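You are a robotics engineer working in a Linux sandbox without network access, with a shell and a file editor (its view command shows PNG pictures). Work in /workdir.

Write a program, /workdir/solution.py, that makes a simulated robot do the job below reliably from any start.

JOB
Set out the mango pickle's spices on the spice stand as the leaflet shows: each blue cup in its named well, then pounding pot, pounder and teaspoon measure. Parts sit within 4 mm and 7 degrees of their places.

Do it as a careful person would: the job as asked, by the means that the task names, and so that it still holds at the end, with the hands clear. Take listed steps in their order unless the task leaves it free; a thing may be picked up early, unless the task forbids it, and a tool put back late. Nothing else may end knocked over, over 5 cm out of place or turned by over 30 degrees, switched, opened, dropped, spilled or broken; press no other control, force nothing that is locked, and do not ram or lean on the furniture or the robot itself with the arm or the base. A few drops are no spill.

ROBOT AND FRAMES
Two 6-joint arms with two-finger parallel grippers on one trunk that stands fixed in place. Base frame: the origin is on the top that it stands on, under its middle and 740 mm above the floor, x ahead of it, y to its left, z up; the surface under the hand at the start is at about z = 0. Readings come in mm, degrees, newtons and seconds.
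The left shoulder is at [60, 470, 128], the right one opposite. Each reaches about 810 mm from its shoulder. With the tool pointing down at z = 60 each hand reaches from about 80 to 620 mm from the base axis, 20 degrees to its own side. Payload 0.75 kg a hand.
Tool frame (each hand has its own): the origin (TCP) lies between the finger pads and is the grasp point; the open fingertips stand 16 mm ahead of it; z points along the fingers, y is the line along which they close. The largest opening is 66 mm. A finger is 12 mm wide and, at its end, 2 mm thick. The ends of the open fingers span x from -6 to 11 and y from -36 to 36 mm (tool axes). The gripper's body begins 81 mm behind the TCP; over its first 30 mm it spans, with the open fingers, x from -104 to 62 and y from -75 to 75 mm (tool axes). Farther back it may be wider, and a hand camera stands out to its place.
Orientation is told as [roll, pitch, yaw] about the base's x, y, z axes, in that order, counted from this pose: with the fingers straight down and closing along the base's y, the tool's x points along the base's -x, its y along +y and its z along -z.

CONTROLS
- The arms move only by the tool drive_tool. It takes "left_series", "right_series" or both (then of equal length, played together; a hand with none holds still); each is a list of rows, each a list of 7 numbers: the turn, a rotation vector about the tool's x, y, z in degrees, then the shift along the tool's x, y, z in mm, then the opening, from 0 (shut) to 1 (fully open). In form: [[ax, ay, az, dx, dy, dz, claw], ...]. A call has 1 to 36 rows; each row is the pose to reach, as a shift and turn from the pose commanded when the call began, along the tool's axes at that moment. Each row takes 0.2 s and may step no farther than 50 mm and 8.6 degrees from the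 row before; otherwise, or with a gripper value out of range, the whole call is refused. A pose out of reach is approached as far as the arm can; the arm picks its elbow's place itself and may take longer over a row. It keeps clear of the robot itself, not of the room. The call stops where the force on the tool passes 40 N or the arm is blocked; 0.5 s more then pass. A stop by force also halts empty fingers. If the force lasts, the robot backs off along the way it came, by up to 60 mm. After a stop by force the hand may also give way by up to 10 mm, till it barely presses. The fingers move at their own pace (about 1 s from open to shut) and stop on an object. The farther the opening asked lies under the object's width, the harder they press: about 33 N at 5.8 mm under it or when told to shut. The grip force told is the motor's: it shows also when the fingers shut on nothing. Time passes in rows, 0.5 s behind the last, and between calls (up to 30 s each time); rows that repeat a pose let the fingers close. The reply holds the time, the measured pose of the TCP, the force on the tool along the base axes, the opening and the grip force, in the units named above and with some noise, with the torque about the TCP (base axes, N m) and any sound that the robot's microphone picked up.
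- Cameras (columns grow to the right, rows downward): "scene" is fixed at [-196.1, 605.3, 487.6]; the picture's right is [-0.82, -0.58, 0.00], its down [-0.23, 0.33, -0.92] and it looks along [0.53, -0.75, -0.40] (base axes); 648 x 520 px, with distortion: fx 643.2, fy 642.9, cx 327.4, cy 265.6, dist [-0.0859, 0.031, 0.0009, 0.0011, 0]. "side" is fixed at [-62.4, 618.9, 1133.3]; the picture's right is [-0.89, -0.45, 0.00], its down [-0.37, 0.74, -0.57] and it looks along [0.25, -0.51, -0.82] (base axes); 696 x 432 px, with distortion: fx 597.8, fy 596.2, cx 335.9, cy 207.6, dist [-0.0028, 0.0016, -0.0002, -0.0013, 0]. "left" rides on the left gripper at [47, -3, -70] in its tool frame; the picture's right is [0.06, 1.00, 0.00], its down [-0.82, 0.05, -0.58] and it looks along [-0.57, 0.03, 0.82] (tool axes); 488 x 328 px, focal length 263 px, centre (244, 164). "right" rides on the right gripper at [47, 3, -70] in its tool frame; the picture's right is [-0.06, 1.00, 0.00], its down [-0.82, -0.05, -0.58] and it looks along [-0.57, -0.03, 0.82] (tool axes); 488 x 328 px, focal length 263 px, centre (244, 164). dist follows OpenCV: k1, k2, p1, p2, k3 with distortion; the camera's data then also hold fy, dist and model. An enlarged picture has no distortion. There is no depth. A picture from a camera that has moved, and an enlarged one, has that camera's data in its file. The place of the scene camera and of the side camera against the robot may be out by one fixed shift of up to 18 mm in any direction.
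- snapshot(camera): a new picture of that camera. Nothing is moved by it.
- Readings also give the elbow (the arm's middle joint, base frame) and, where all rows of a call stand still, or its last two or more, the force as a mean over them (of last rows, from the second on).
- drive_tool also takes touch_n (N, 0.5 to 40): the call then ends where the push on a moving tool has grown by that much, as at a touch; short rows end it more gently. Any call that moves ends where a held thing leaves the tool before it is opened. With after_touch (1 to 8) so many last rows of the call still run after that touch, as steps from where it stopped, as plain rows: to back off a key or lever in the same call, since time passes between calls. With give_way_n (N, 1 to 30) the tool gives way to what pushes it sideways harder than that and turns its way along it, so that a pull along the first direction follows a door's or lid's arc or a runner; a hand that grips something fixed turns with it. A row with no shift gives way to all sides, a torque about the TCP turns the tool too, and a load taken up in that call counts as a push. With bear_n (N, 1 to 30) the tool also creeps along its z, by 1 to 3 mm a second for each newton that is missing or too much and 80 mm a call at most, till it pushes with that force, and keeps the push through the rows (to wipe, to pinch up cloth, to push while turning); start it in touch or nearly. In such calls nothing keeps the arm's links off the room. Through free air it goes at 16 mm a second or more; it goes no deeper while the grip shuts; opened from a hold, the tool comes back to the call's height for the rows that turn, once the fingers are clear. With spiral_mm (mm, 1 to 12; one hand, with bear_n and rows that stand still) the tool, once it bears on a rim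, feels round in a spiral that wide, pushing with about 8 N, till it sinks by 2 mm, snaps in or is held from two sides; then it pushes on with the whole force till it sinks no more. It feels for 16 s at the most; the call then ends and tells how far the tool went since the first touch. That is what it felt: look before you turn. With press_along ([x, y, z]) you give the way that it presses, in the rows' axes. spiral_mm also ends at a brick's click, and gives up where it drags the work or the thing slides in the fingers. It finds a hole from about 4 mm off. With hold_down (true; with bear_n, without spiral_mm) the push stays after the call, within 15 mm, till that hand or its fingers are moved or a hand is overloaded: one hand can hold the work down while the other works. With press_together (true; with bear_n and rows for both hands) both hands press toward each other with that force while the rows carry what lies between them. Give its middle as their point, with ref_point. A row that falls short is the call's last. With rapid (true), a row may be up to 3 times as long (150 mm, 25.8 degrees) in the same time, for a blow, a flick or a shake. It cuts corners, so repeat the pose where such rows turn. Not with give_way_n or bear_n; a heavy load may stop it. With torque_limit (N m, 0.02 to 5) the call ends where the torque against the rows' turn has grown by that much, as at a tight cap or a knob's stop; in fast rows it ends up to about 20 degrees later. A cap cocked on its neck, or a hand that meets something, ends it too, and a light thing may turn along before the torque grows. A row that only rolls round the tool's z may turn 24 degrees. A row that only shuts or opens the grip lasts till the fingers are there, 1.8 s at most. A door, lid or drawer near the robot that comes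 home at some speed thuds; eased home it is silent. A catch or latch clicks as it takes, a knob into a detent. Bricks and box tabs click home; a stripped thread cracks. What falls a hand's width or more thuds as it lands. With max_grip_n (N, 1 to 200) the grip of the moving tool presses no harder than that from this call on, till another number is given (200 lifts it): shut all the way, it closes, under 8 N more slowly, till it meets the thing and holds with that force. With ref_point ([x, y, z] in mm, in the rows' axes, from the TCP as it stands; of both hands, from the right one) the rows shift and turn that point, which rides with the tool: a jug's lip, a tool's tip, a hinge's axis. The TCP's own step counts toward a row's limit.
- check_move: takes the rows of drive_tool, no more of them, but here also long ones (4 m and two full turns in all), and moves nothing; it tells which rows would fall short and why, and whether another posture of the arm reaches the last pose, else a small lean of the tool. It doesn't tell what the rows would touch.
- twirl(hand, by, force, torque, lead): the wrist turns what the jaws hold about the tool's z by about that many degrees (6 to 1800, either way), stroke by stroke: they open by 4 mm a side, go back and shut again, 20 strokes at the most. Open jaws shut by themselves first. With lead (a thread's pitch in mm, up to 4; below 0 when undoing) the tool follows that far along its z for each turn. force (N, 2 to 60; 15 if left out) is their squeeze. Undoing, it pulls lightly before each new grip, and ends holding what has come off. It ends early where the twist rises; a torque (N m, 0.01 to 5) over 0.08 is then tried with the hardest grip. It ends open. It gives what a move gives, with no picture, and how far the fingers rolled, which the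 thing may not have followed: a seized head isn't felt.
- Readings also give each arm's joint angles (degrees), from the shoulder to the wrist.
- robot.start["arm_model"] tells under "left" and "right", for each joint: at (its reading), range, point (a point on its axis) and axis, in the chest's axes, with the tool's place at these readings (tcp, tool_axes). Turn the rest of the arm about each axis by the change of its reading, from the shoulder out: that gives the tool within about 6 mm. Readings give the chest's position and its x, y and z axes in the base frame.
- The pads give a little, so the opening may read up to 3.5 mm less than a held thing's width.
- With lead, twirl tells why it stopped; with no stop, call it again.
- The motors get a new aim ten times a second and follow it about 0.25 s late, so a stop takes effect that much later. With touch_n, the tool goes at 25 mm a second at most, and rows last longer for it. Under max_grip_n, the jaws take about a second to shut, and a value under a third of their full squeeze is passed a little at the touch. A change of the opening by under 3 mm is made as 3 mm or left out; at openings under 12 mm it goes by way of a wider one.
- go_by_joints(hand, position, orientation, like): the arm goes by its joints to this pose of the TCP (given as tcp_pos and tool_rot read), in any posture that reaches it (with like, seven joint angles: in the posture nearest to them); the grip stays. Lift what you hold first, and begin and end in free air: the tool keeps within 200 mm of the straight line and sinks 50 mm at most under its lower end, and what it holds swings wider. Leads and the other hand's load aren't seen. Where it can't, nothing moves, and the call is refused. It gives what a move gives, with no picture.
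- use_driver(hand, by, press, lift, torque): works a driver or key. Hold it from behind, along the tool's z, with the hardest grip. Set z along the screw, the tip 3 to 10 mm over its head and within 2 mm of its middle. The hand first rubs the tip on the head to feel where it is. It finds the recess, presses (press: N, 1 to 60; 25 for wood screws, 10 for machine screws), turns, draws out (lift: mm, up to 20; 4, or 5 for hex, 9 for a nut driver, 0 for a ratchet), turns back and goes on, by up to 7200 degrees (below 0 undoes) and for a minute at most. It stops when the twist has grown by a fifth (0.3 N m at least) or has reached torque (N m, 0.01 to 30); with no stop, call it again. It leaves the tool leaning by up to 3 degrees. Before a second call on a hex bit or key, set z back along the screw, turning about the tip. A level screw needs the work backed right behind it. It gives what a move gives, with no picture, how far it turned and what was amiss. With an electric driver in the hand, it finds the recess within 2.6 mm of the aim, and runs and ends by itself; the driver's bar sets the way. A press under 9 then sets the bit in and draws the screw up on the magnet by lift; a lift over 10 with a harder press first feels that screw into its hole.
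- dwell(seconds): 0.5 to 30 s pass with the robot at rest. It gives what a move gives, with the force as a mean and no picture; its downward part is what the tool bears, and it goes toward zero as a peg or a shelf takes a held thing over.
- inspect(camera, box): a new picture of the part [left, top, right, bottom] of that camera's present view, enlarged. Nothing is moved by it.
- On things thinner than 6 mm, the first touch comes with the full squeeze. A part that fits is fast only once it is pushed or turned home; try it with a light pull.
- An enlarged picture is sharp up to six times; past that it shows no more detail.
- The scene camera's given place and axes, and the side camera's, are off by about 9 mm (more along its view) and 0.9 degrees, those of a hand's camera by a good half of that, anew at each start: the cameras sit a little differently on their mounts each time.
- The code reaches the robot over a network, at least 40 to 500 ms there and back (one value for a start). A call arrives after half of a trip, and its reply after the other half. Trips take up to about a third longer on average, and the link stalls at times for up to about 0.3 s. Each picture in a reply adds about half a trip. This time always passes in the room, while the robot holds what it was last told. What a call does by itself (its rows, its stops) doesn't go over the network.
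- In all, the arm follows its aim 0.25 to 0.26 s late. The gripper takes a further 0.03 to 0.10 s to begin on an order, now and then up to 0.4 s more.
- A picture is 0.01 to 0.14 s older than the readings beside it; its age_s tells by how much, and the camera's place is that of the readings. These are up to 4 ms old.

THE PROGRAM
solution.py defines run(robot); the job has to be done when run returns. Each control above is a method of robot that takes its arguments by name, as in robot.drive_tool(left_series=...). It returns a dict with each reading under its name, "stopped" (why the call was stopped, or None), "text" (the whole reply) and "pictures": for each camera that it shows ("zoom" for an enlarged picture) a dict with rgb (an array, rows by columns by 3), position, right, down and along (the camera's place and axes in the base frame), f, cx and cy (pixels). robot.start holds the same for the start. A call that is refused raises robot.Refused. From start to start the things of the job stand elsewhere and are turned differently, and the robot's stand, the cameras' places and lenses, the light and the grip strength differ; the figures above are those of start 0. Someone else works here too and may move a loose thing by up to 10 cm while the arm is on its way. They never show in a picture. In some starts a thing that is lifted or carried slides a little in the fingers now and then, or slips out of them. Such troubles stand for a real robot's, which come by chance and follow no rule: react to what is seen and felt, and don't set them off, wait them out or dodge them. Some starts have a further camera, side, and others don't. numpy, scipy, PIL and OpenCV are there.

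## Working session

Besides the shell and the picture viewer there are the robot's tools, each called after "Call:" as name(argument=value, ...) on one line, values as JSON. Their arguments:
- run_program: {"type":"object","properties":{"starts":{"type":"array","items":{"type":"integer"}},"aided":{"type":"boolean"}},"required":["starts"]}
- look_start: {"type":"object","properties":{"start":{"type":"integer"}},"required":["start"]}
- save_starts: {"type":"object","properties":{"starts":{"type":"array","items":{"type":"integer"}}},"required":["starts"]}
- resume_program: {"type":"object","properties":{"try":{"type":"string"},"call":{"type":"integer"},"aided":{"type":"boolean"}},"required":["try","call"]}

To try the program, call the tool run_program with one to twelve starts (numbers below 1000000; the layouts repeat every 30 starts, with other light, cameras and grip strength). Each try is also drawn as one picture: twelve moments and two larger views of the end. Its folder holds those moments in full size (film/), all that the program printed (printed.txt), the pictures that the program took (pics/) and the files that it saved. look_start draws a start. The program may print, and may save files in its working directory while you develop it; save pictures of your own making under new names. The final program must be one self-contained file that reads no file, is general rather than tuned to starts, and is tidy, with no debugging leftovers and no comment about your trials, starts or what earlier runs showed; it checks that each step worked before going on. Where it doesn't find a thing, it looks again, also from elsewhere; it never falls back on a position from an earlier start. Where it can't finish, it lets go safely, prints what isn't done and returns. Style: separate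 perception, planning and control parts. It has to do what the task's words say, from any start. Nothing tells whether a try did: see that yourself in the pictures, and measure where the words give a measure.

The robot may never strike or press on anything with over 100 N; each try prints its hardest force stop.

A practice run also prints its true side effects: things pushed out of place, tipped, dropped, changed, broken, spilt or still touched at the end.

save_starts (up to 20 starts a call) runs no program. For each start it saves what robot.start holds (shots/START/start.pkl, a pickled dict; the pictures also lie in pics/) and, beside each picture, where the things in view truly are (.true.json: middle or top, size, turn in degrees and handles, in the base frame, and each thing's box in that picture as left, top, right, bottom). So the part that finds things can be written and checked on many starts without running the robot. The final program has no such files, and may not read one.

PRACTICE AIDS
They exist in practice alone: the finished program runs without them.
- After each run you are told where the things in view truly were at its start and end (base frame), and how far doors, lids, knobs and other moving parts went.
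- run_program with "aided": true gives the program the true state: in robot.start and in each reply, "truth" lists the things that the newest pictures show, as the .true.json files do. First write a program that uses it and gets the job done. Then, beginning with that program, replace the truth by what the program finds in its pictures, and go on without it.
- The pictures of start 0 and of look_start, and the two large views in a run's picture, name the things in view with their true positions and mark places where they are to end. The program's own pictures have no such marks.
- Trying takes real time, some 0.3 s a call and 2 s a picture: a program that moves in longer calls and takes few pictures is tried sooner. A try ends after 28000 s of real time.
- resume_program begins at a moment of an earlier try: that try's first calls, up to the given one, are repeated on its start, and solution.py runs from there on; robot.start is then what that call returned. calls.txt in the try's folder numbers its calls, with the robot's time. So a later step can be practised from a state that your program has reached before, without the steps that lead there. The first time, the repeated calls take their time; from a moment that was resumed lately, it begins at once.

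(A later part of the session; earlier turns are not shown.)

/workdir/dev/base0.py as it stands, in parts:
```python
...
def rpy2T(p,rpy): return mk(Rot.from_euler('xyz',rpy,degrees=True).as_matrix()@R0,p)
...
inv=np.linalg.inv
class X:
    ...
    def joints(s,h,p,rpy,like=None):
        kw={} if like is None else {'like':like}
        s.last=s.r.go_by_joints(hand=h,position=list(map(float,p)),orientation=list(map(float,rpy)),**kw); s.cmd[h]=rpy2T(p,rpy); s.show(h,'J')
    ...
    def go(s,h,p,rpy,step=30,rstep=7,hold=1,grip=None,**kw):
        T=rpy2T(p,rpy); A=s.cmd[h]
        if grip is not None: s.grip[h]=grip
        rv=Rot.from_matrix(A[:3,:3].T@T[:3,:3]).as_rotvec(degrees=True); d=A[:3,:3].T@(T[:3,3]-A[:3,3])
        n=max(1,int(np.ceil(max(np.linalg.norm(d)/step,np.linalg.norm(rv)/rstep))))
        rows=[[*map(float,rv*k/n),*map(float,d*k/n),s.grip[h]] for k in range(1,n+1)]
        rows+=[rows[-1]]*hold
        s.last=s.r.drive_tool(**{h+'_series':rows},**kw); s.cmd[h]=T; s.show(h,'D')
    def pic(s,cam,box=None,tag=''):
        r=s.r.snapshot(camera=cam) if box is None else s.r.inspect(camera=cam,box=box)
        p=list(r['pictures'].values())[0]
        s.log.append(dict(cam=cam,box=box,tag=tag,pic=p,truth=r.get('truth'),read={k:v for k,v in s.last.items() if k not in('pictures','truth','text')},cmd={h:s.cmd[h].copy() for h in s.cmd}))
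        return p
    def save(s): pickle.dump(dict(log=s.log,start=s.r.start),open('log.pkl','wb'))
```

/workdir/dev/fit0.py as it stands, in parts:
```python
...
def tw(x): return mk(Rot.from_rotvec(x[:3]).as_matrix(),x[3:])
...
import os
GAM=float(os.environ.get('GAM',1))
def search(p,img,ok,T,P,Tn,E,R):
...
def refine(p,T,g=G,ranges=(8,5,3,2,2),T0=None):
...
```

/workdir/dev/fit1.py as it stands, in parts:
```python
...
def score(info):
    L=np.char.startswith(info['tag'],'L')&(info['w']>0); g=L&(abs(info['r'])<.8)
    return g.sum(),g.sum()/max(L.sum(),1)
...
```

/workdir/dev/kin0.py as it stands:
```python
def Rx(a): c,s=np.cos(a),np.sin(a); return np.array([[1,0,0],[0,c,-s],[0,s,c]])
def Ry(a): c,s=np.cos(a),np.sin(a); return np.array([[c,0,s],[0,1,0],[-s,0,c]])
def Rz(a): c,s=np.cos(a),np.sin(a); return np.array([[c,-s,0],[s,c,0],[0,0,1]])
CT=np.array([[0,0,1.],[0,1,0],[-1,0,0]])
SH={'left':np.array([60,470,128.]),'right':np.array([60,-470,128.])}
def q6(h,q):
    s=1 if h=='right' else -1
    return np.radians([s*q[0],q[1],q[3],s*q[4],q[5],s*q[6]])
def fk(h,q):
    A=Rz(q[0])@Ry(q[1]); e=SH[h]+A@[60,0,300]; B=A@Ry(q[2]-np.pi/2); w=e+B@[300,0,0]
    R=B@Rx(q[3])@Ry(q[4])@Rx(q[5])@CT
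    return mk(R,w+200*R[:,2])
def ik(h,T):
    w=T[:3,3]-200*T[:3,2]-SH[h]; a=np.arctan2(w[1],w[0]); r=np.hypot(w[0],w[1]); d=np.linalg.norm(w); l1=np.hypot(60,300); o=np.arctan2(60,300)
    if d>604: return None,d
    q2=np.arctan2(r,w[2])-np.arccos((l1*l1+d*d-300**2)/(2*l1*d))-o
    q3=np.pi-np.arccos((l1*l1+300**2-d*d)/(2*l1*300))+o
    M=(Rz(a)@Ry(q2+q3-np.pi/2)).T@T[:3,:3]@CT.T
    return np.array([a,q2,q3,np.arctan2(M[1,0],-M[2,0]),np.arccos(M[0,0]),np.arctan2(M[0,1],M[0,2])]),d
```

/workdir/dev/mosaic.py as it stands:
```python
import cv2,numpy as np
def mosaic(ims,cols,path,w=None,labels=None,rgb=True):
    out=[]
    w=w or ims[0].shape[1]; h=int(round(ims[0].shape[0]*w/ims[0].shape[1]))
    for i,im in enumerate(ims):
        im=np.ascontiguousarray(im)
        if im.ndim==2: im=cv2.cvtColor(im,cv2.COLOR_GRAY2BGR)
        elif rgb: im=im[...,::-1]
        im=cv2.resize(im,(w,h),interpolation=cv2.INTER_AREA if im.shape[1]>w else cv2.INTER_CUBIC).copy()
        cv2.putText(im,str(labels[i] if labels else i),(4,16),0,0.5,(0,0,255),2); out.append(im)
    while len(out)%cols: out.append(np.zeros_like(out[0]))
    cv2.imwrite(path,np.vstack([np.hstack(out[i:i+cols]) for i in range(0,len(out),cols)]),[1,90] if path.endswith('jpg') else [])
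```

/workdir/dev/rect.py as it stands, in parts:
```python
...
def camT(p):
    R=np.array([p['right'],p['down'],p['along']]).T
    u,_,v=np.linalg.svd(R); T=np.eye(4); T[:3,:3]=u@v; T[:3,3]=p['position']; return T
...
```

```bash
cd /workdir/dev; sed -i "s/^G=dict(.*/G=dict(cx=-32.,R=95.6,ang=42.,LR=59.2,Ll=40.2,Lw=13.15,rw=26.4,rp=29.,hx=-78.2,hy=78.1,rh=12.8,top=38.)/; s/'GAM',1)/'GAM',2.2)/" fit0.py
cat > fit3.py <<'E'
from fit1 import *
out=pickle.load(open('poses1.pkl','rb'))
for s in out:
    D=pickle.load(open(f'../runs/005_start{s}/log.pkl','rb'))['log']
    for o in out[s]:
        p=D[o['i']]['pic']; o['T'],info=refine(p,o['T'],ranges=(4,3,2,2)); o['n'],o['fr']=score(info); o['H']=info['H']; o['S'][2,3]=38; o['C']=camT(p); o.pop('info')
pickle.dump(out,open('poses2.pkl','wb'))
for s in (0,2):
  for o in out[s]:
    if o['fr']>.8 and o['n']>90 and o['i']%2==0:
        h=o['hand']; r=o['read']; Tr=rpy2T(r[h+'_tcp_pos'],r[h+'_tool_rot']); C=inv(Tr)@o['C']; Tc=o['S']@o['T']; Tt=Tc@inv(C)
        print(s,h[0],Tr[:3,3].round(),np.array(r[h+'_tool_rot']).round(),'cam',(Tc[:3,3]-o['C'][:3,3]).round(1),'tcp',(Tt[:3,3]-Tr[:3,3]).round(1),Rot.from_matrix(Tt[:3,:3]@Tr[:3,:3].T).as_rotvec(degrees=True).round(1),np.degrees(ik(h,Tt)[0]-ik(h,Tr)[0]).round(1))
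E
python3 fit3.py
```

```text
0 r [290. -30.  90.] [ -1.  -1. -72.] cam [-2.4 -0.7  1.4] tcp [-0.3  3.2 -0.8] [ 2.7 -0.   2.5] [-0.3 -1.1  2.1  1.2 -3.3 -3.1]
0 r [ 349. -130.  140.] [  1.   0. 115.] cam [-4.1  6.3 -3.5] tcp [-6.8  9.2 -0.9] [3.1 0.6 2.6] [ 0.3 -0.8  1.4  2.5 -2.5 -2.8]
0 r [ 382. -201.  147.] [  1.   1. 101.] cam [-2.8  5.8 -4.8] tcp [-5.   9.4 -2. ] [3.3 0.1 2.5] [ 0.2 -0.8  1.6  2.7 -2.7 -2.9]
0 r [ 326. -152.  165.] [  1.  -9. 104.] cam [-3.2  6.8 -1.5] tcp [-5.3  9.7  1.8] [ 3.3 -0.2  2.4] [ 0.4 -0.7  1.   2.5 -2.4 -2.9]
0 r [ 291. -126.  188.] [ 0. -9. 69.] cam [-1.4  7.4 -1.2] tcp [-3.7 11.9  2. ] [ 3.3 -0.1  2.5] [ 0.3 -0.2  0.3  2.3 -2.7 -2.7]
0 r [ 251. -317.  180.] [ 1.  1. 80.] cam [-2.   7.3 -4. ] tcp [-4.1 11.8 -1.2] [ 3.3 -0.1  2.7] [ 0.7 -0.6  0.8  2.6 -2.3 -2.5]
0 r [ 279. -234.  167.] [ 1.  2. 74.] cam [-1.6  6.8 -4.3] tcp [-3.9 11.9 -1.5] [3.6 0.2 2.5] [ 0.3 -0.4  0.7  2.6 -2.8 -2.8]
0 r [ 342. -292.  160.] [ 1.  1. 96.] cam [-2.1  6.5 -5.2] tcp [-3.9 10.3 -2.5] [ 3.2 -0.2  2.5] [ 0.3 -0.7  1.3  2.6 -2.5 -2.9]
0 r [279. -67. 109.] [ 0.  1. 71.] cam [-1.7  7.6 -3.3] tcp [-4.5 12.7 -0.8] [3.6 0.8 2.4] [ 0.2 -0.   0.3  2.5 -2.9 -2.8]
0 r [ 377. -294.  134.] [  1.   0. 106.] cam [-2.5  5.8 -4.6] tcp [-4.1  8.8 -2.3] [ 2.9 -0.4  2.5] [ 0.2 -0.8  1.5  2.5 -2.4 -3. ]
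0 r [ 284. -321.  114.] [ 1.  1. 87.] cam [-1.5  7.  -3.7] tcp [-3.2 10.8 -1.2] [ 3.1 -0.2  2.3] [ 0.5 -0.5  0.7  2.6 -2.1 -2.9]
0 r [328. -71. 165.] [ -1.  -1. -81.] cam [-3.2 -2.6  1.4] tcp [-0.3  1.1 -0.8] [ 2.8 -0.4  2.9] [-0.4 -1.8  3.1  1.2 -3.7 -3.4]
0 r [302. -70. 128.] [ -1.  -0. -48.] cam [-1.  -0.8  0.9] tcp [ 1.2  4.4 -0.8] [ 3.1 -0.4  2.6] [-0.4 -1.1  1.9  1.3 -3.7 -3.2]
0 r [ 274. -321.  150.] [ 0.  1. 77.] cam [-1.4  6.8 -3.9] tcp [-3.  11.3 -1.2] [ 3.2 -0.3  2.5] [ 0.5 -0.5  0.8  2.6 -2.3 -2.8]
0 r [302. -32. 185.] [ -2.   0. -26.] cam [ 0.4 -0.3  0.2] tcp [ 1.8  5.8 -1. ] [ 3.2 -0.1  2.9] [-0.4 -1.1  2.1  1.5 -3.8 -3.3]
0 r [ 247. -125.  143.] [-0. 16. 42.] cam [-1.   5.  -4.8] tcp [-2.8 11.8 -3.7] [4.4 0.8 2.1] [ 0.  -0.3  0.8  2.3 -3.6 -3. ]
0 r [ 350. -271.  134.] [  1.   1. 105.] cam [-2.8  6.2 -4.6] tcp [-4.6  9.4 -2.1] [ 3.1 -0.1  2.4] [ 0.3 -0.7  1.3  2.6 -2.4 -3. ]
0 r [ 299. -100.  144.] [-0.  1. 53.] cam [-0.9  6.4 -2.8] tcp [-2.8 12.  -0.7] [3.5 0.3 2.5] [ 0.2 -0.2  0.5  2.2 -3.  -2.7]
0 l [298. 213. 162.] [  -0.    0. -101.] cam [11.5  7.1  3.3] tcp [12.2 10.8  0.9] [3.1 0.4 1.5] [ 1.6  1.7 -2.2  1.9  3.  -0.3]
0 l [379. 228. 159.] [  -1.  -10. -121.] cam [11.   3.2 -0.2] tcp [10.6  5.6 -1.9] [2.8 1.4 1.3] [ 0.7  2.8 -3.6  1.7  3.3 -1.4]
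0 l [299. 181. 187.] [  -1.    1. -101.] cam [11.5  6.4  2.5] tcp [12.6 10.3  0.1] [3.2 0.1 1.7] [ 1.4  1.7 -2.2  2.   2.9 -0.4]
0 l [348. 106. 149.] [  -2.    1. -114.] cam [11.9  4.9  1.5] tcp [13.   8.2 -0.6] [3.  0.1 1.7] [ 1.1  2.2 -3.3  1.7  3.5 -0.7]
0 l [386. 144. 157.] [  -1.    0. -116.] cam [10.8  4.2  2.3] tcp [11.7  7.4  0.3] [3.  0.3 1.8] [ 0.9  2.4 -3.8  1.9  3.7 -1. ]
0 l [324.  62. 156.] [  -1.    1. -107.] cam [11.9  5.9  1.5] tcp [13.5  9.4 -0.7] [ 3.  -0.2  1.9] [ 1.2  2.  -3.   1.8  3.5 -0.7]
0 l [269. 102. 153.] [ -1.   2. -83.] cam [11.   8.3  2.1] tcp [12.7 12.6 -0.1] [ 3.2 -0.4  1.7] [ 1.5  0.9 -1.2  1.9  2.8 -0.5]
0 l [244. 118. 183.] [ -0.   2. -71.] cam [10.3  9.2  1.4] tcp [12.1 13.8 -0.6] [ 3.2 -0.5  1.7] [ 1.5  0.5 -0.5  2.   2.5 -0.4]
0 l [288. 158. 157.] [ -1.   1. -88.] cam [10.8  7.2  3.7] tcp [12.1 11.7  1.2] [ 3.4 -0.1  1.6] [ 1.4  1.3 -1.9  2.1  3.2 -0.5]
0 l [391.  81. 180.] [  -1.    1. -100.] cam [10.2  5.6  2.2] tcp [11.6  9.3 -0.1] [3.  0.1 2.1] [ 1.   2.8 -4.9  1.9  4.4 -0.8]
0 l [241.   1. 156.] [  1.  -9. -34.] cam [ 6.8 10.6 -1.6] tcp [ 8.6 15.7 -2.1] [ 3.  -0.9  1.9] [ 0.8 -0.5  1.2  1.9  2.  -1.1]
0 l [328. 147. 152.] [ -1.   1. -98.] cam [9.7 6.3 2.5] tcp [11.2 10.2  0.2] [ 3.2 -0.1  1.8] [ 1.1  1.5 -2.1  2.1  2.9 -1. ]
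0 l [364. 158. 156.] [  -1.    1. -100.] cam [10.7  5.4  2.9] tcp [11.6  9.2  0.6] [3.1 0.3 1.7] [ 1.   2.  -3.1  2.   3.5 -0.8]
0 l [322.  18. 155.] [ -0.   1. -72.] cam [10.6  8.3  2.5] tcp [12.1 13.1  0.3] [ 3.3 -0.1  1.9] [ 1.2  1.4 -2.5  1.8  3.8 -0.5]
0 l [271. 141. 167.] [ -1.   2. -84.] cam [10.8  8.   2.3] tcp [12.4 12.4 -0.1] [ 3.2 -0.3  1.7] [ 1.5  1.  -1.3  2.   2.8 -0.5]
2 r [344. -87. 109.] [  1.  -0. 153.] cam [-1.7  4.3 -4.7] tcp [-4.2  1.3 -4.1] [0.1 0.8 4.1] [ 0.2  0.2  0.5  0.6 -0.2 -4. ]
2 r [ 232. -153.  120.] [ 0.  1. 68.] cam [ 5.6  1.6 -3.9] tcp [ 1.7  3.5 -3.8] [0.5 0.7 4.1] [-0.4  0.9 -0.4  0.8 -0.5 -4.8]
2 r [ 264. -285.  172.] [ 0.  1. 71.] cam [ 6.9  1.6 -3.7] tcp [ 2.7  3.3 -3.6] [0.4 0.8 4.3] [-0.4  1.2 -0.4  0.8 -0.4 -4.9]
2 r [ 231. -269.  148.] [ 0. -9. 71.] cam [ 6.4  2.1 -3.1] tcp [ 2.4  3.8 -2.9] [0.2 0.1 4.2] [-0.4  1.2 -0.4  1.  -0.5 -5. ]
2 r [219.  47. 117.] [ -1.  -1. -61.] cam [-1.6 -6.8 -3.3] tcp [ 1.3 -5.4 -3.3] [-0.2  0.2  4.1] [-0.3 -1.3  2.9  0.  -1.4 -4.4]
2 r [ 299. -255.  178.] [  1.   1. 108.] cam [ 3.7  4.2 -5.3] tcp [-0.6  3.5 -4.8] [0.3 0.9 4.2] [ 0.1  0.8  0.   0.8 -0.4 -4.3]
2 r [315.  11. 131.] [   0.   14. -148.] cam [-4.5  0.8 -4.9] tcp [-3.4 -2.6 -4.6] [-1.3  0.   3.8] [ 0.1 -0.3  1.3  0.2 -0.4 -3.8]
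2 r [ 337. -261.  111.] [  3.  -8. 118.] cam [ 2.2  5.9 -5.4] tcp [-1.8  4.6 -4.5] [0.7 0.5 4.2] [ 0.4  0.9 -0.1  0.7 -0.1 -4.1]
2 r [ 247. -116.  101.] [ 1.  4. 77.] cam [ 5.5  2.2 -3.9] tcp [ 1.2  3.5 -3.7] [0.5 1.1 4.1] [-0.3  1.  -0.7  0.9 -0.2 -4.8]
2 r [ 271. -104.   75.] [  3.   3. 100.] cam [ 3.6  4.  -5.3] tcp [-0.7  4.1 -4.8] [0.5 1.  4.1] [-0.1  0.9 -0.5  0.9 -0.4 -4.5]
2 r [248.  42. 114.] [ -2.  11. -86.] cam [-3.7 -4.8 -3.8] tcp [-0.7 -4.7 -3.9] [ 0.1 -0.5  4.1] [-0.2 -0.8  2.   0.3 -1.  -4.6]
2 r [207. -41. 163.] [-2.  3. 24.] cam [ 5.7 -4.  -2.8] tcp [ 3.9 -0.2 -3.2] [0.5 0.6 4.2] [-0.7  0.1  0.4  0.5 -0.8 -4.9]
2 r [251. -40.  79.] [-0.  4. 62.] cam [ 5.5  1.1 -3.8] tcp [ 1.8  3.3 -3.9] [0.5 0.9 4. ] [-0.4  0.9 -0.8  0.8 -0.2 -4.6]
2 r [255.  15. 158.] [ 1.  4. 81.] cam [ 3.7  2.2 -3.2] tcp [-0.2  3.  -3.1] [0.2 0.8 4. ] [-0.1  0.9 -1.1  0.5  0.2 -4. ]
2 l [193.  93. 158.] [  0.   1. -52.] cam [ 2.2  2.5 -1.8] tcp [ 2.3  2.9 -2. ] [ 1.8 -1.6 -3.3] [-0.7  0.4 -0.2  2.2  0.9  2.2]
2 l [319.  -8. 101.] [  -2.   -0. -154.] cam [ 6.3 -2.7 -3.8] tcp [ 5.8  1.7 -4.8] [ 1.8 -0.5 -3.2] [ 0.1  1.9 -2.6  1.4  2.   3.3]
2 l [193.  -7. 186.] [ 1.  1. -6.] cam [-0.1  1.1 -7.2] tcp [ 2.2  0.3 -5.6] [ 1.4 -1.9 -2.9] [-0.6  0.7 -0.1  2.2  0.2  2.4]
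2 l [335.  97. 156.] [  -1.  -10. -119.] cam [ 4.4  0.6 -4.5] tcp [ 3.4  3.3 -6.2] [ 1.2 -1.6 -3.2] [-0.2  0.3  0.5  1.9 -0.6  2.8]
2 l [310.  25. 170.] [  -2.    0. -129.] cam [ 3.6 -0.3 -3.4] tcp [ 3.9  2.5 -4.9] [ 1.2 -1.6 -2.9] [-0.3  0.   0.9  2.1 -0.7  2.7]
2 l [258.  88.  87.] [ -0.   2. -68.] cam [2.4 3.6 1.1] tcp [ 1.5  5.4 -0.1] [ 2.4 -1.3 -3.5] [-0.6  0.2 -0.2  2.4  1.5  2.1]
2 l [272. 111. 104.] [ -0.   0. -99.] cam [ 4.9  1.7 -4.2] tcp [ 3.8  3.6 -5.3] [ 1.3 -1.4 -3.6] [-0.2  0.3  0.6  2.  -0.6  2.7]
2 l [196. 235. 160.] [ -0.   1. -66.] cam [ 4.4  2.4 -3.9] tcp [ 4.   3.1 -4.4] [ 1.6 -1.6 -3.4] [-0.6  0.4  0.5  2.3 -0.4  2.2]
2 l [277.  42.  81.] [ -1.   2. -97.] cam [ 4.3  1.5 -3.8] tcp [ 3.5  3.4 -4.9] [ 1.4 -1.5 -3.5] [-0.3  0.3  0.4  2.1 -0.3  2.6]
2 l [208. 187. 159.] [ -0.   1. -78.] cam [ 4.6  2.3 -4.5] tcp [ 4.   3.2 -5.2] [ 1.4 -1.6 -3.4] [-0.4  0.3  0.7  2.2 -0.6  2.4]
2 l [341. 225. 157.] [  -1.    0. -121.] cam [ 4.7 -0.1 -2.9] tcp [ 3.7  3.2 -4.3] [ 1.6 -1.  -3.3] [-0.3  0.4  0.3  2.  -0.5  2.6]
2 l [244.   5. 156.] [  -1.    0. -142.] cam [ 3.1 -0.9 -3.5] tcp [ 3.9  2.3 -5.1] [ 1.1 -1.8 -2.9] [-0.3  0.2  0.7  2.2 -0.5  2.5]
2 l [230.  23.  98.] [  0.   2. -61.] cam [ 2.5  2.7 -4.9] tcp [ 2.5  2.9 -5. ] [ 1.3 -1.7 -3.3] [-0.5  0.3  0.5  2.2 -0.2  2.3]
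2 l [236. 113. 136.] [ -0.   2. -70.] cam [ 3.9  2.5 -4.7] tcp [ 3.4  3.1 -5.1] [ 1.3 -1.6 -3.4] [-0.4  0.3  0.6  2.1 -0.5  2.4]
2 l [204. 213. 162.] [  0.  -9. -54.] cam [ 3.5  2.8 -5.5] tcp [ 3.3  2.5 -5.5] [ 1.8 -2.1 -3.3] [-0.8  0.4  0.7  2.5 -0.7  1.9]
2 l [209.  30. 152.] [  1.   2. -34.] cam [ 1.6  2.5 -6. ] tcp [ 2.5  1.8 -5.2] [ 1.4 -1.8 -3.2] [-0.6  0.4  0.4  2.2 -0.1  2.4]
2 l [210.  46. 158.] [  0.   1. -65.] cam [ 3.2  2.3 -5.1] tcp [ 3.1  2.6 -5.2] [ 1.3 -1.7 -3.2] [-0.5  0.2  0.7  2.2 -0.3  2.5]
```

```bash
cd /workdir/dev; cat > fit4.py <<'E'
from fit1 import *
out=pickle.load(open('poses2.pkl','rb'))
def lg(T): return np.r_[Rot.from_matrix(T[:3,:3]).as_rotvec(),T[:3,3]]
def data(s,h):
    O=[o for o in out[s] if o['hand']==h and o['fr']>.8 and o['n']>80]
    Cn=np.mean([lg(inv(rpy2T(o['read'][h+'_tcp_pos'],o['read'][h+'_tool_rot']))@o['C']) for o in O],0); Cn=tw(Cn)
    for o in O:
        o['Tr']=o['C']@inv(Cn); o['q']=ik(h,o['Tr'])[0]; o['Tc']=o['S']@o['T']
        o['L']=np.linalg.cholesky(inv(inv(o['H'])*.15**2+np.diag([.0007]*3+[.2]*3)**2)).T
        qc=ik(h,o['cmd'][h])[0]; o['dq']=qc-o['q']
    return O,Cn
def grav(q):
    a2=q[1]+np.arctan2(60,300); a3=q[1]+q[2]-np.pi/2
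    tz=(Ry(a3)@Rx(q[3])@Ry(q[4]))[:,0]
    t5=.25*tz[0]; t3=np.cos(a3)*.6+t5; return np.array([0,np.sin(a2)+t3,t3,0,t5,0])
SIG=dict(j=[np.radians(3)]*6,c=[np.radians(.6)]*3+[4]*3,b=[.02]*3+[8]*3,bt=[8]*3,g=[.03]*3,t=[.05]*3+[8]*3,tt=[8]*3,k=[.5]*6,wr=[.06]*3,s=[.02]*6)
def predict(h,o,x,Cn):
    q=o['q'].copy()
    if 'j' in x: q=q+x['j']
    if 'g' in x: q[[1,2,4]]+=x['g']*grav(o['q'])[[1,2,4]]
    if 'k' in x: q=q+x['k']*o['dq']
    if 's' in x: q=q+x['s']*(o['q']-[0,0,1.57,0,1.57,0])
    T=fk(h,q)
    if 'wr' in x: T[:3,:3]=Rot.from_rotvec(x['wr']).as_matrix()@T[:3,:3]
    if 'b' in x: T=tw(x['b'])@T
    if 'bt' in x: T[:3,3]+=x['bt']
    if 't' in x: T=T@tw(x['t'])
    return T@Cn@tw(x['c'])
def fit(s,h,keys):
    O,Cn=data(s,h); sig=np.concatenate([SIG[k] for k in keys])
    def un(v):
        x={};i=0
        for k in keys: n=len(SIG[k]); x[k]=(v*sig)[i:i+n]; i+=n
        return x
    def res(v): x=un(v); return np.concatenate([o['L']@lg(inv(o['Tc'])@predict(h,o,x,Cn)) for o in O]+[v])
    r=least_squares(res,np.zeros(len(sig)),loss='soft_l1',f_scale=2); x=un(r.x)
    E=[]
    for o in O:
        Tp=predict(h,o,x,Cn); a=(Tp@inv(Cn))[:3,3]-(o['Tc']@inv(Cn))[:3,3]; E.append(np.r_[a,Rot.from_matrix(Tp[:3,:3]@o['Tc'][:3,:3].T).as_rotvec(degrees=True)])
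    return x,np.array(E),np.sqrt(np.mean(r.fun**2)),O
if __name__=='__main__':
  import sys
  for keys in [k.split(',') for k in sys.argv[1:]]:
    print(keys)
    for s in out:
        for h in('right','left'):
            x,E,c,O=fit(s,h,keys); print(' ',s,h[0],len(O),'chi %.2f'%c,'rms',np.sqrt((E**2).mean(0)),{k:(np.degrees(v) if k in('j','g','wr') else np.r_[np.degrees(v[:3]),v[3:]] if k in 'cbt' else v).round(2 if k in 'ks' else 1).tolist() for k,v in x.items()})
E
python3 fit4.py j,c j,c,bt j,c,bt,g,k
```

```text
['j', 'c']
  0 r 34 chi 3.00 rms [0.54 1.06 0.87 0.1  0.11 0.1 ] {'j': [-0.0, -0.8, 1.1, 1.9, -2.5, -2.8], 'c': [-0.5, 0.6, 0.2, 2.2, 2.1, 3.9]}
  0 l 29 chi 3.41 rms [0.74 1.04 0.96 0.11 0.25 0.08] {'j': [0.4, 0.8, -0.8, 1.6, 2.4, -1.4], 'c': [0.2, 0.3, -0.0, 8.5, -0.1, -2.6]}
  2 r 32 chi 2.28 rms [0.64 0.49 0.58 0.11 0.13 0.1 ] {'j': [-0.2, -0.1, -0.2, 0.4, 0.5, -4.3], 'c': [-0.2, 0.3, 0.1, -1.2, 0.1, 7.1]}
  2 l 34 chi 3.88 rms [0.6  0.61 1.29 0.23 0.23 0.08] {'j': [-0.4, 0.6, -0.2, 2.0, 0.2, 2.5], 'c': [-0.1, 0.2, 0.2, -0.2, -2.1, 0.6]}
  4 r 32 chi 3.91 rms [1.53 1.05 1.06 0.22 0.22 0.11] {'j': [1.9, 0.2, 0.3, -3.0, -3.1, -1.4], 'c': [0.2, -0.1, -0.1, -1.7, 1.5, 5.0]}
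  4 l 33 chi 2.16 rms [0.58 0.35 0.83 0.12 0.14 0.08] {'j': [-0.7, 0.1, -0.0, 1.4, -0.7, 1.8], 'c': [0.3, -0.0, 0.0, 0.3, -2.8, -3.9]}
  8 r 30 chi 3.62 rms [1.21 0.76 1.14 0.22 0.17 0.12] {'j': [0.9, -0.5, 0.6, -0.1, -2.6, 2.3], 'c': [-0.7, -0.3, -0.2, 5.1, -3.4, -1.8]}
  8 l 34 chi 4.67 rms [1.58 1.76 2.14 0.24 0.17 0.15] {'j': [0.2, -0.7, 1.1, -2.4, -2.3, 1.6], 'c': [-0.4, -0.2, 0.1, -6.0, 3.8, -13.8]}
['j', 'c', 'bt']
  0 r 34 chi 1.72 rms [0.25 0.31 0.56 0.08 0.12 0.08] {'j': [-0.6, -0.2, -0.4, 1.8, -1.7, -3.3], 'c': [-0.4, 0.6, 0.2, 1.6, 2.9, 3.3], 'bt': [-348.4, -48.6, -235.2]}
  0 l 29 chi 2.43 rms [0.63 0.27 0.64 0.1  0.24 0.08] {'j': [-0.4, -0.1, 0.4, 1.5, 2.3, -2.1], 'c': [0.0, 0.4, 0.0, 5.9, -1.1, -3.7], 'bt': [583.4, -80.0, -71.0]}
  2 r 32 chi 1.99 rms [0.35 0.34 0.56 0.11 0.12 0.1 ] {'j': [0.1, -0.1, -0.5, 0.4, 0.8, -4.0], 'c': [-0.2, 0.3, 0.1, -0.7, 1.1, 5.5], 'bt': [106.9, -83.6, -188.0]}
  2 l 34 chi 3.61 rms [0.57 0.57 1.12 0.23 0.22 0.08] {'j': [-0.5, 0.2, 0.0, 2.0, 0.5, 2.3], 'c': [-0.1, 0.2, 0.2, -0.5, -1.4, -1.1], 'bt': [117.9, -81.3, -218.5]}
  4 r 32 chi 2.36 rms [0.28 0.71 1.05 0.2  0.14 0.09] {'j': [0.8, 0.2, 0.2, -3.1, -3.0, -2.3], 'c': [0.1, -0.1, -0.1, -3.9, 1.0, 2.9], 'bt': [-521.9, 205.1, -126.6]}
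  4 l 33 chi 2.06 rms [0.52 0.27 0.83 0.13 0.14 0.08] {'j': [-0.5, 0.0, -0.1, 1.4, -0.5, 2.0], 'c': [0.3, -0.0, 0.1, 0.5, -1.7, -5.6], 'bt': [-66.0, -57.8, -176.1]}
  8 r 30 chi 2.80 rms [0.68 0.42 1.07 0.22 0.14 0.1 ] {'j': [0.2, -0.3, -0.0, -0.2, -2.2, 1.7], 'c': [-0.7, -0.3, -0.2, 3.5, -3.0, -2.8], 'bt': [-378.9, 52.2, -183.3]}
  8 l 34 chi 4.36 rms [1.5  1.63 2.28 0.24 0.17 0.13] {'j': [0.7, -0.3, -0.1, -2.3, -1.4, 2.1], 'c': [-0.3, -0.2, 0.0, -4.2, 4.4, -13.5], 'bt': [-354.3, 88.8, -247.0]}
['j', 'c', 'bt', 'g', 'k']
  0 r 34 chi 1.59 rms [0.23 0.3  0.5  0.08 0.11 0.07] {'j': [-0.6, 0.1, 0.1, 1.8, -1.7, -3.3], 'c': [-0.5, 0.6, 0.2, 1.6, 2.9, 3.1], 'bt': [-380.6, -84.0, -211.2], 'g': [-0.2, -1.0, 0.9], 'k': [-0.09, -0.01, 0.01, 0.03, 0.0, -0.01]}
  0 l 29 chi 2.35 rms [0.61 0.26 0.62 0.1  0.23 0.08] {'j': [-0.4, -0.3, -0.2, 1.5, 2.4, -2.1], 'c': [0.1, 0.4, 0.0, 5.8, -1.3, -3.6], 'bt': [600.3, -98.3, -107.6], 'g': [0.1, 1.1, -0.6], 'k': [0.04, -0.02, 0.01, -0.01, 0.04, -0.01]}
  2 r 32 chi 1.88 rms [0.33 0.35 0.53 0.1  0.12 0.1 ] {'j': [0.1, 0.3, -0.6, 0.4, 0.7, -4.0], 'c': [-0.3, 0.3, 0.1, -0.7, 1.1, 5.6], 'bt': [67.7, -113.4, -122.8], 'g': [-0.2, 0.0, -0.4], 'k': [0.01, 0.0, -0.01, -0.06, 0.01, 0.01]}
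  2 l 34 chi 3.53 rms [0.58 0.56 1.11 0.23 0.22 0.08] {'j': [-0.5, 0.3, -0.5, 2.0, 0.4, 2.3], 'c': [-0.1, 0.2, 0.2, -0.5, -1.2, -1.3], 'bt': [103.0, -66.2, -203.7], 'g': [-0.1, 0.9, -2.3], 'k': [0.01, -0.0, 0.01, 0.11, -0.04, 0.02]}
  4 r 32 chi 2.27 rms [0.3  0.68 1.08 0.2  0.13 0.09] {'j': [0.9, -0.0, 0.6, -3.2, -3.0, -2.3], 'c': [0.1, -0.1, -0.1, -3.8, 1.3, 2.4], 'bt': [-492.2, 241.6, -181.8], 'g': [0.1, -0.4, -1.3], 'k': [-0.01, -0.03, -0.04, -0.04, -0.07, -0.03]}
  4 l 33 chi 1.98 rms [0.51 0.24 0.82 0.12 0.13 0.08] {'j': [-0.4, 0.2, -0.6, 1.4, -0.6, 2.1], 'c': [0.2, -0.0, 0.0, 0.6, -1.9, -5.4], 'bt': [-93.9, -30.9, -120.0], 'g': [-0.1, 0.8, -0.9], 'k': [-0.02, -0.01, -0.01, -0.04, 0.0, 0.02]}
  8 r 30 chi 2.69 rms [0.64 0.45 1.04 0.21 0.14 0.1 ] {'j': [0.2, 0.0, -0.1, -0.2, -2.3, 1.6], 'c': [-0.7, -0.3, -0.2, 3.4, -3.3, -2.5], 'bt': [-406.1, 21.1, -97.0], 'g': [-0.2, 0.0, -0.1], 'k': [-0.05, -0.02, -0.03, -0.0, -0.07, -0.02]}
  8 l 34 chi 4.24 rms [1.49 1.61 2.3  0.24 0.17 0.13] {'j': [0.7, 0.1, -0.3, -2.3, -1.5, 2.1], 'c': [-0.4, -0.2, 0.0, -4.0, 4.6, -13.9], 'bt': [-396.7, 127.4, -223.0], 'g': [-0.2, 0.2, -0.7], 'k': [-0.05, 0.0, -0.02, 0.08, 0.01, -0.05]}
```

```bash
cd /workdir/dev; cat > e3.py <<'E'
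def uv(p,P):
    d=np.array(P,float)-p['position']; z=d@p['along']
    return p['cx']+p['f']*(d@p['right'])/z,p['cy']+p['f']*(d@p['down'])/z,p['f']/z
def zoom(x,cam,P,r,tag):
    p=x.r.snapshot(camera=cam)['pictures'][cam] if cam in('left','right') else x.r.start['pictures'][cam]
    u,v,s=uv(p,P); H,W=p['rgb'].shape[:2]; hh=r*s; hw=hh*W/H
    u=np.clip(u,hw,W-hw); v=np.clip(v,hh,H-hh)
    x.pic(cam,[int(u-hw),int(v-hh),int(u+hw),int(v+hh)],tag)
def run(robot):
    x=X(robot); x.show=lambda *a:None
    tr={t['name']:np.array(t['centre']) for t in robot.start['truth']}
    x.joints('right',[300,-470,280],[0,0,0]); x.joints('left',[350,470,280],[0,0,0])
    zoom(x,'scene',tr['brass pounder'],70,'pounder')
    zoom(x,'scene',tr['brass pounding pot'],60,'pot')
    for yaw in (0,-90):
        x.go('left',[350,200,270],[0,0,yaw+14],hold=3); zoom(x,'scene',[350,200,330],110,'grip'); 
    x.go('left',[350,470,280],[0,0,0])
    h='right'; c=tr['brass pounder'][:2]-[40,285]
    x.go(h,[c[0],-250,200],[0,0,0])
    x.go(h,[c[0]-20,c[1]-40,150],[0,20,0],hold=3); x.pic(h); zoom(x,h,[c[0]-32,c[1],38],45,'well'); zoom(x,h,[c[0]-78,c[1]-95,38],45,'pegs')
    lf=tr['spice stand leaflet']
    x.go(h,[lf[0]-190,lf[1]-100,110],[0,-25,0],hold=3); x.pic(h); 
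    for b in ([170,100,320,200],[170,140,320,240],[170,180,320,280]): x.pic(h,b,'leaf')
    x.go(h,[c[0],-250,200],[0,0,0])
    s=tr['teaspoon measure']
    x.go(h,[s[0]+10,s[1],120],[0,20,0],hold=3); zoom(x,h,s,55,'spoon')
    x.go(h,[s[0]-70,s[1],110],[0,0,0],hold=3); zoom(x,h,s,50,'spoon')
    s=tr['brass pounding pot']
    x.go(h,[s[0]+10,s[1],140],[0,20,0],hold=3); zoom(x,h,s,45,'pot')
    s=tr['chilli cup']
    x.go(h,[s[0]-10,s[1]+20,130],[0,0,-40],hold=3); zoom(x,h,s,45,'cup')
    x.save()
E
cat base0.py kin0.py e3.py > ../solution.py
```

```text
(no output)
```

Call:
run_program(starts=[23], aided=true)

```text
start 23: the program ran to its end; ended at 38 s after 34 calls; force stops 0; side effects: none; picture: runs/006_start23/film.png
truly, at the start (base frame, mm): turmeric cup middle [200.0, -314.0, 26.0], turned 14.0 degrees; chilli cup middle [111.0, -309.0, 26.0], turned 156.0 degrees; hing cup middle [211.0, 206.0, 26.0], turned 28.0 degrees; mustard cup middle [296.0, 277.0, 26.0], turned 74.0 degrees; salt cup middle [108.0, 183.0, 26.0], turned -74.0 degrees; brass pounding pot middle [200.0, -222.0, 33.0], turned -90.0 degrees; brass pounder middle [220.0, 268.0, 61.0], turned -90.0 degrees; teaspoon measure middle [276.0, -262.0, 16.0], turned -90.0 degrees; spice stand leaflet middle [438.0, -137.0, 133.0], turned -85.0 degrees
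truly, at the end (base frame, mm): turmeric cup middle [200.0, -314.0, 26.0], turned 14.0 degrees; chilli cup middle [111.0, -309.0, 26.0], turned 156.0 degrees; hing cup middle [211.0, 206.0, 26.0], turned 28.0 degrees; mustard cup middle [296.0, 277.0, 26.0], turned 74.0 degrees; salt cup middle [108.0, 183.0, 26.0], turned -74.0 degrees; brass pounding pot middle [200.0, -222.0, 33.0], turned -90.0 degrees; brass pounder middle [220.0, 268.0, 61.0], turned -90.0 degrees; teaspoon measure middle [276.0, -262.0, 16.0], turned -90.0 degrees; spice stand middle [180.0, -17.0, 29.0], turned -90.0 degrees; spice work board middle [180.0, -17.0, 14.0], turned -90.0 degrees; spice stand leaflet middle [438.0, -137.0, 133.0], turned -85.0 degrees
```

```bash
cd /workdir/dev; python3 - <<'E'
import pickle,cv2,numpy as np
from mosaic import *
L=pickle.load(open('../runs/006_start23/log.pkl','rb'))['log']
for i,l in enumerate(L): print(i,l['tag'],round(l['pic']['f']),l['pic']['position'])
mosaic([l['pic']['rgb'] for l in L[:4]],2,'../view/a.jpg',648)
mosaic([l['pic']['rgb'] for l in L[5:]],3,'../view/b.jpg',600,list(range(5,20)))
E
```

```text
0 pounder 2471 [206.4 857.2 426.3]
1 pot 4979 [206.4 857.2 426.3]
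2 grip 1470 [206.4 857.2 426.3]
3 grip 1470 [206.4 857.2 426.3]
4  263 [141.7 -55.1 225. ]
5 well 658 [141.7 -55.  225.1]
6 pegs 632 [141.7 -54.9 225.2]
7  263 [ 174.4 -234.3  151.5]
8 leaf 855 [ 174.4 -234.4  151.5]
9 leaf 855 [ 174.4 -234.4  151.5]
10 leaf 855 [ 174.3 -234.5  151.5]
11 spoon 532 [ 262.9 -259.5  197.2]
12 spoon 648 [ 159.1 -259.6  176.8]
13 pot 658 [ 187.4 -220.3  216.7]
14 cup 661 [  68.3 -252.5  198.8]
```

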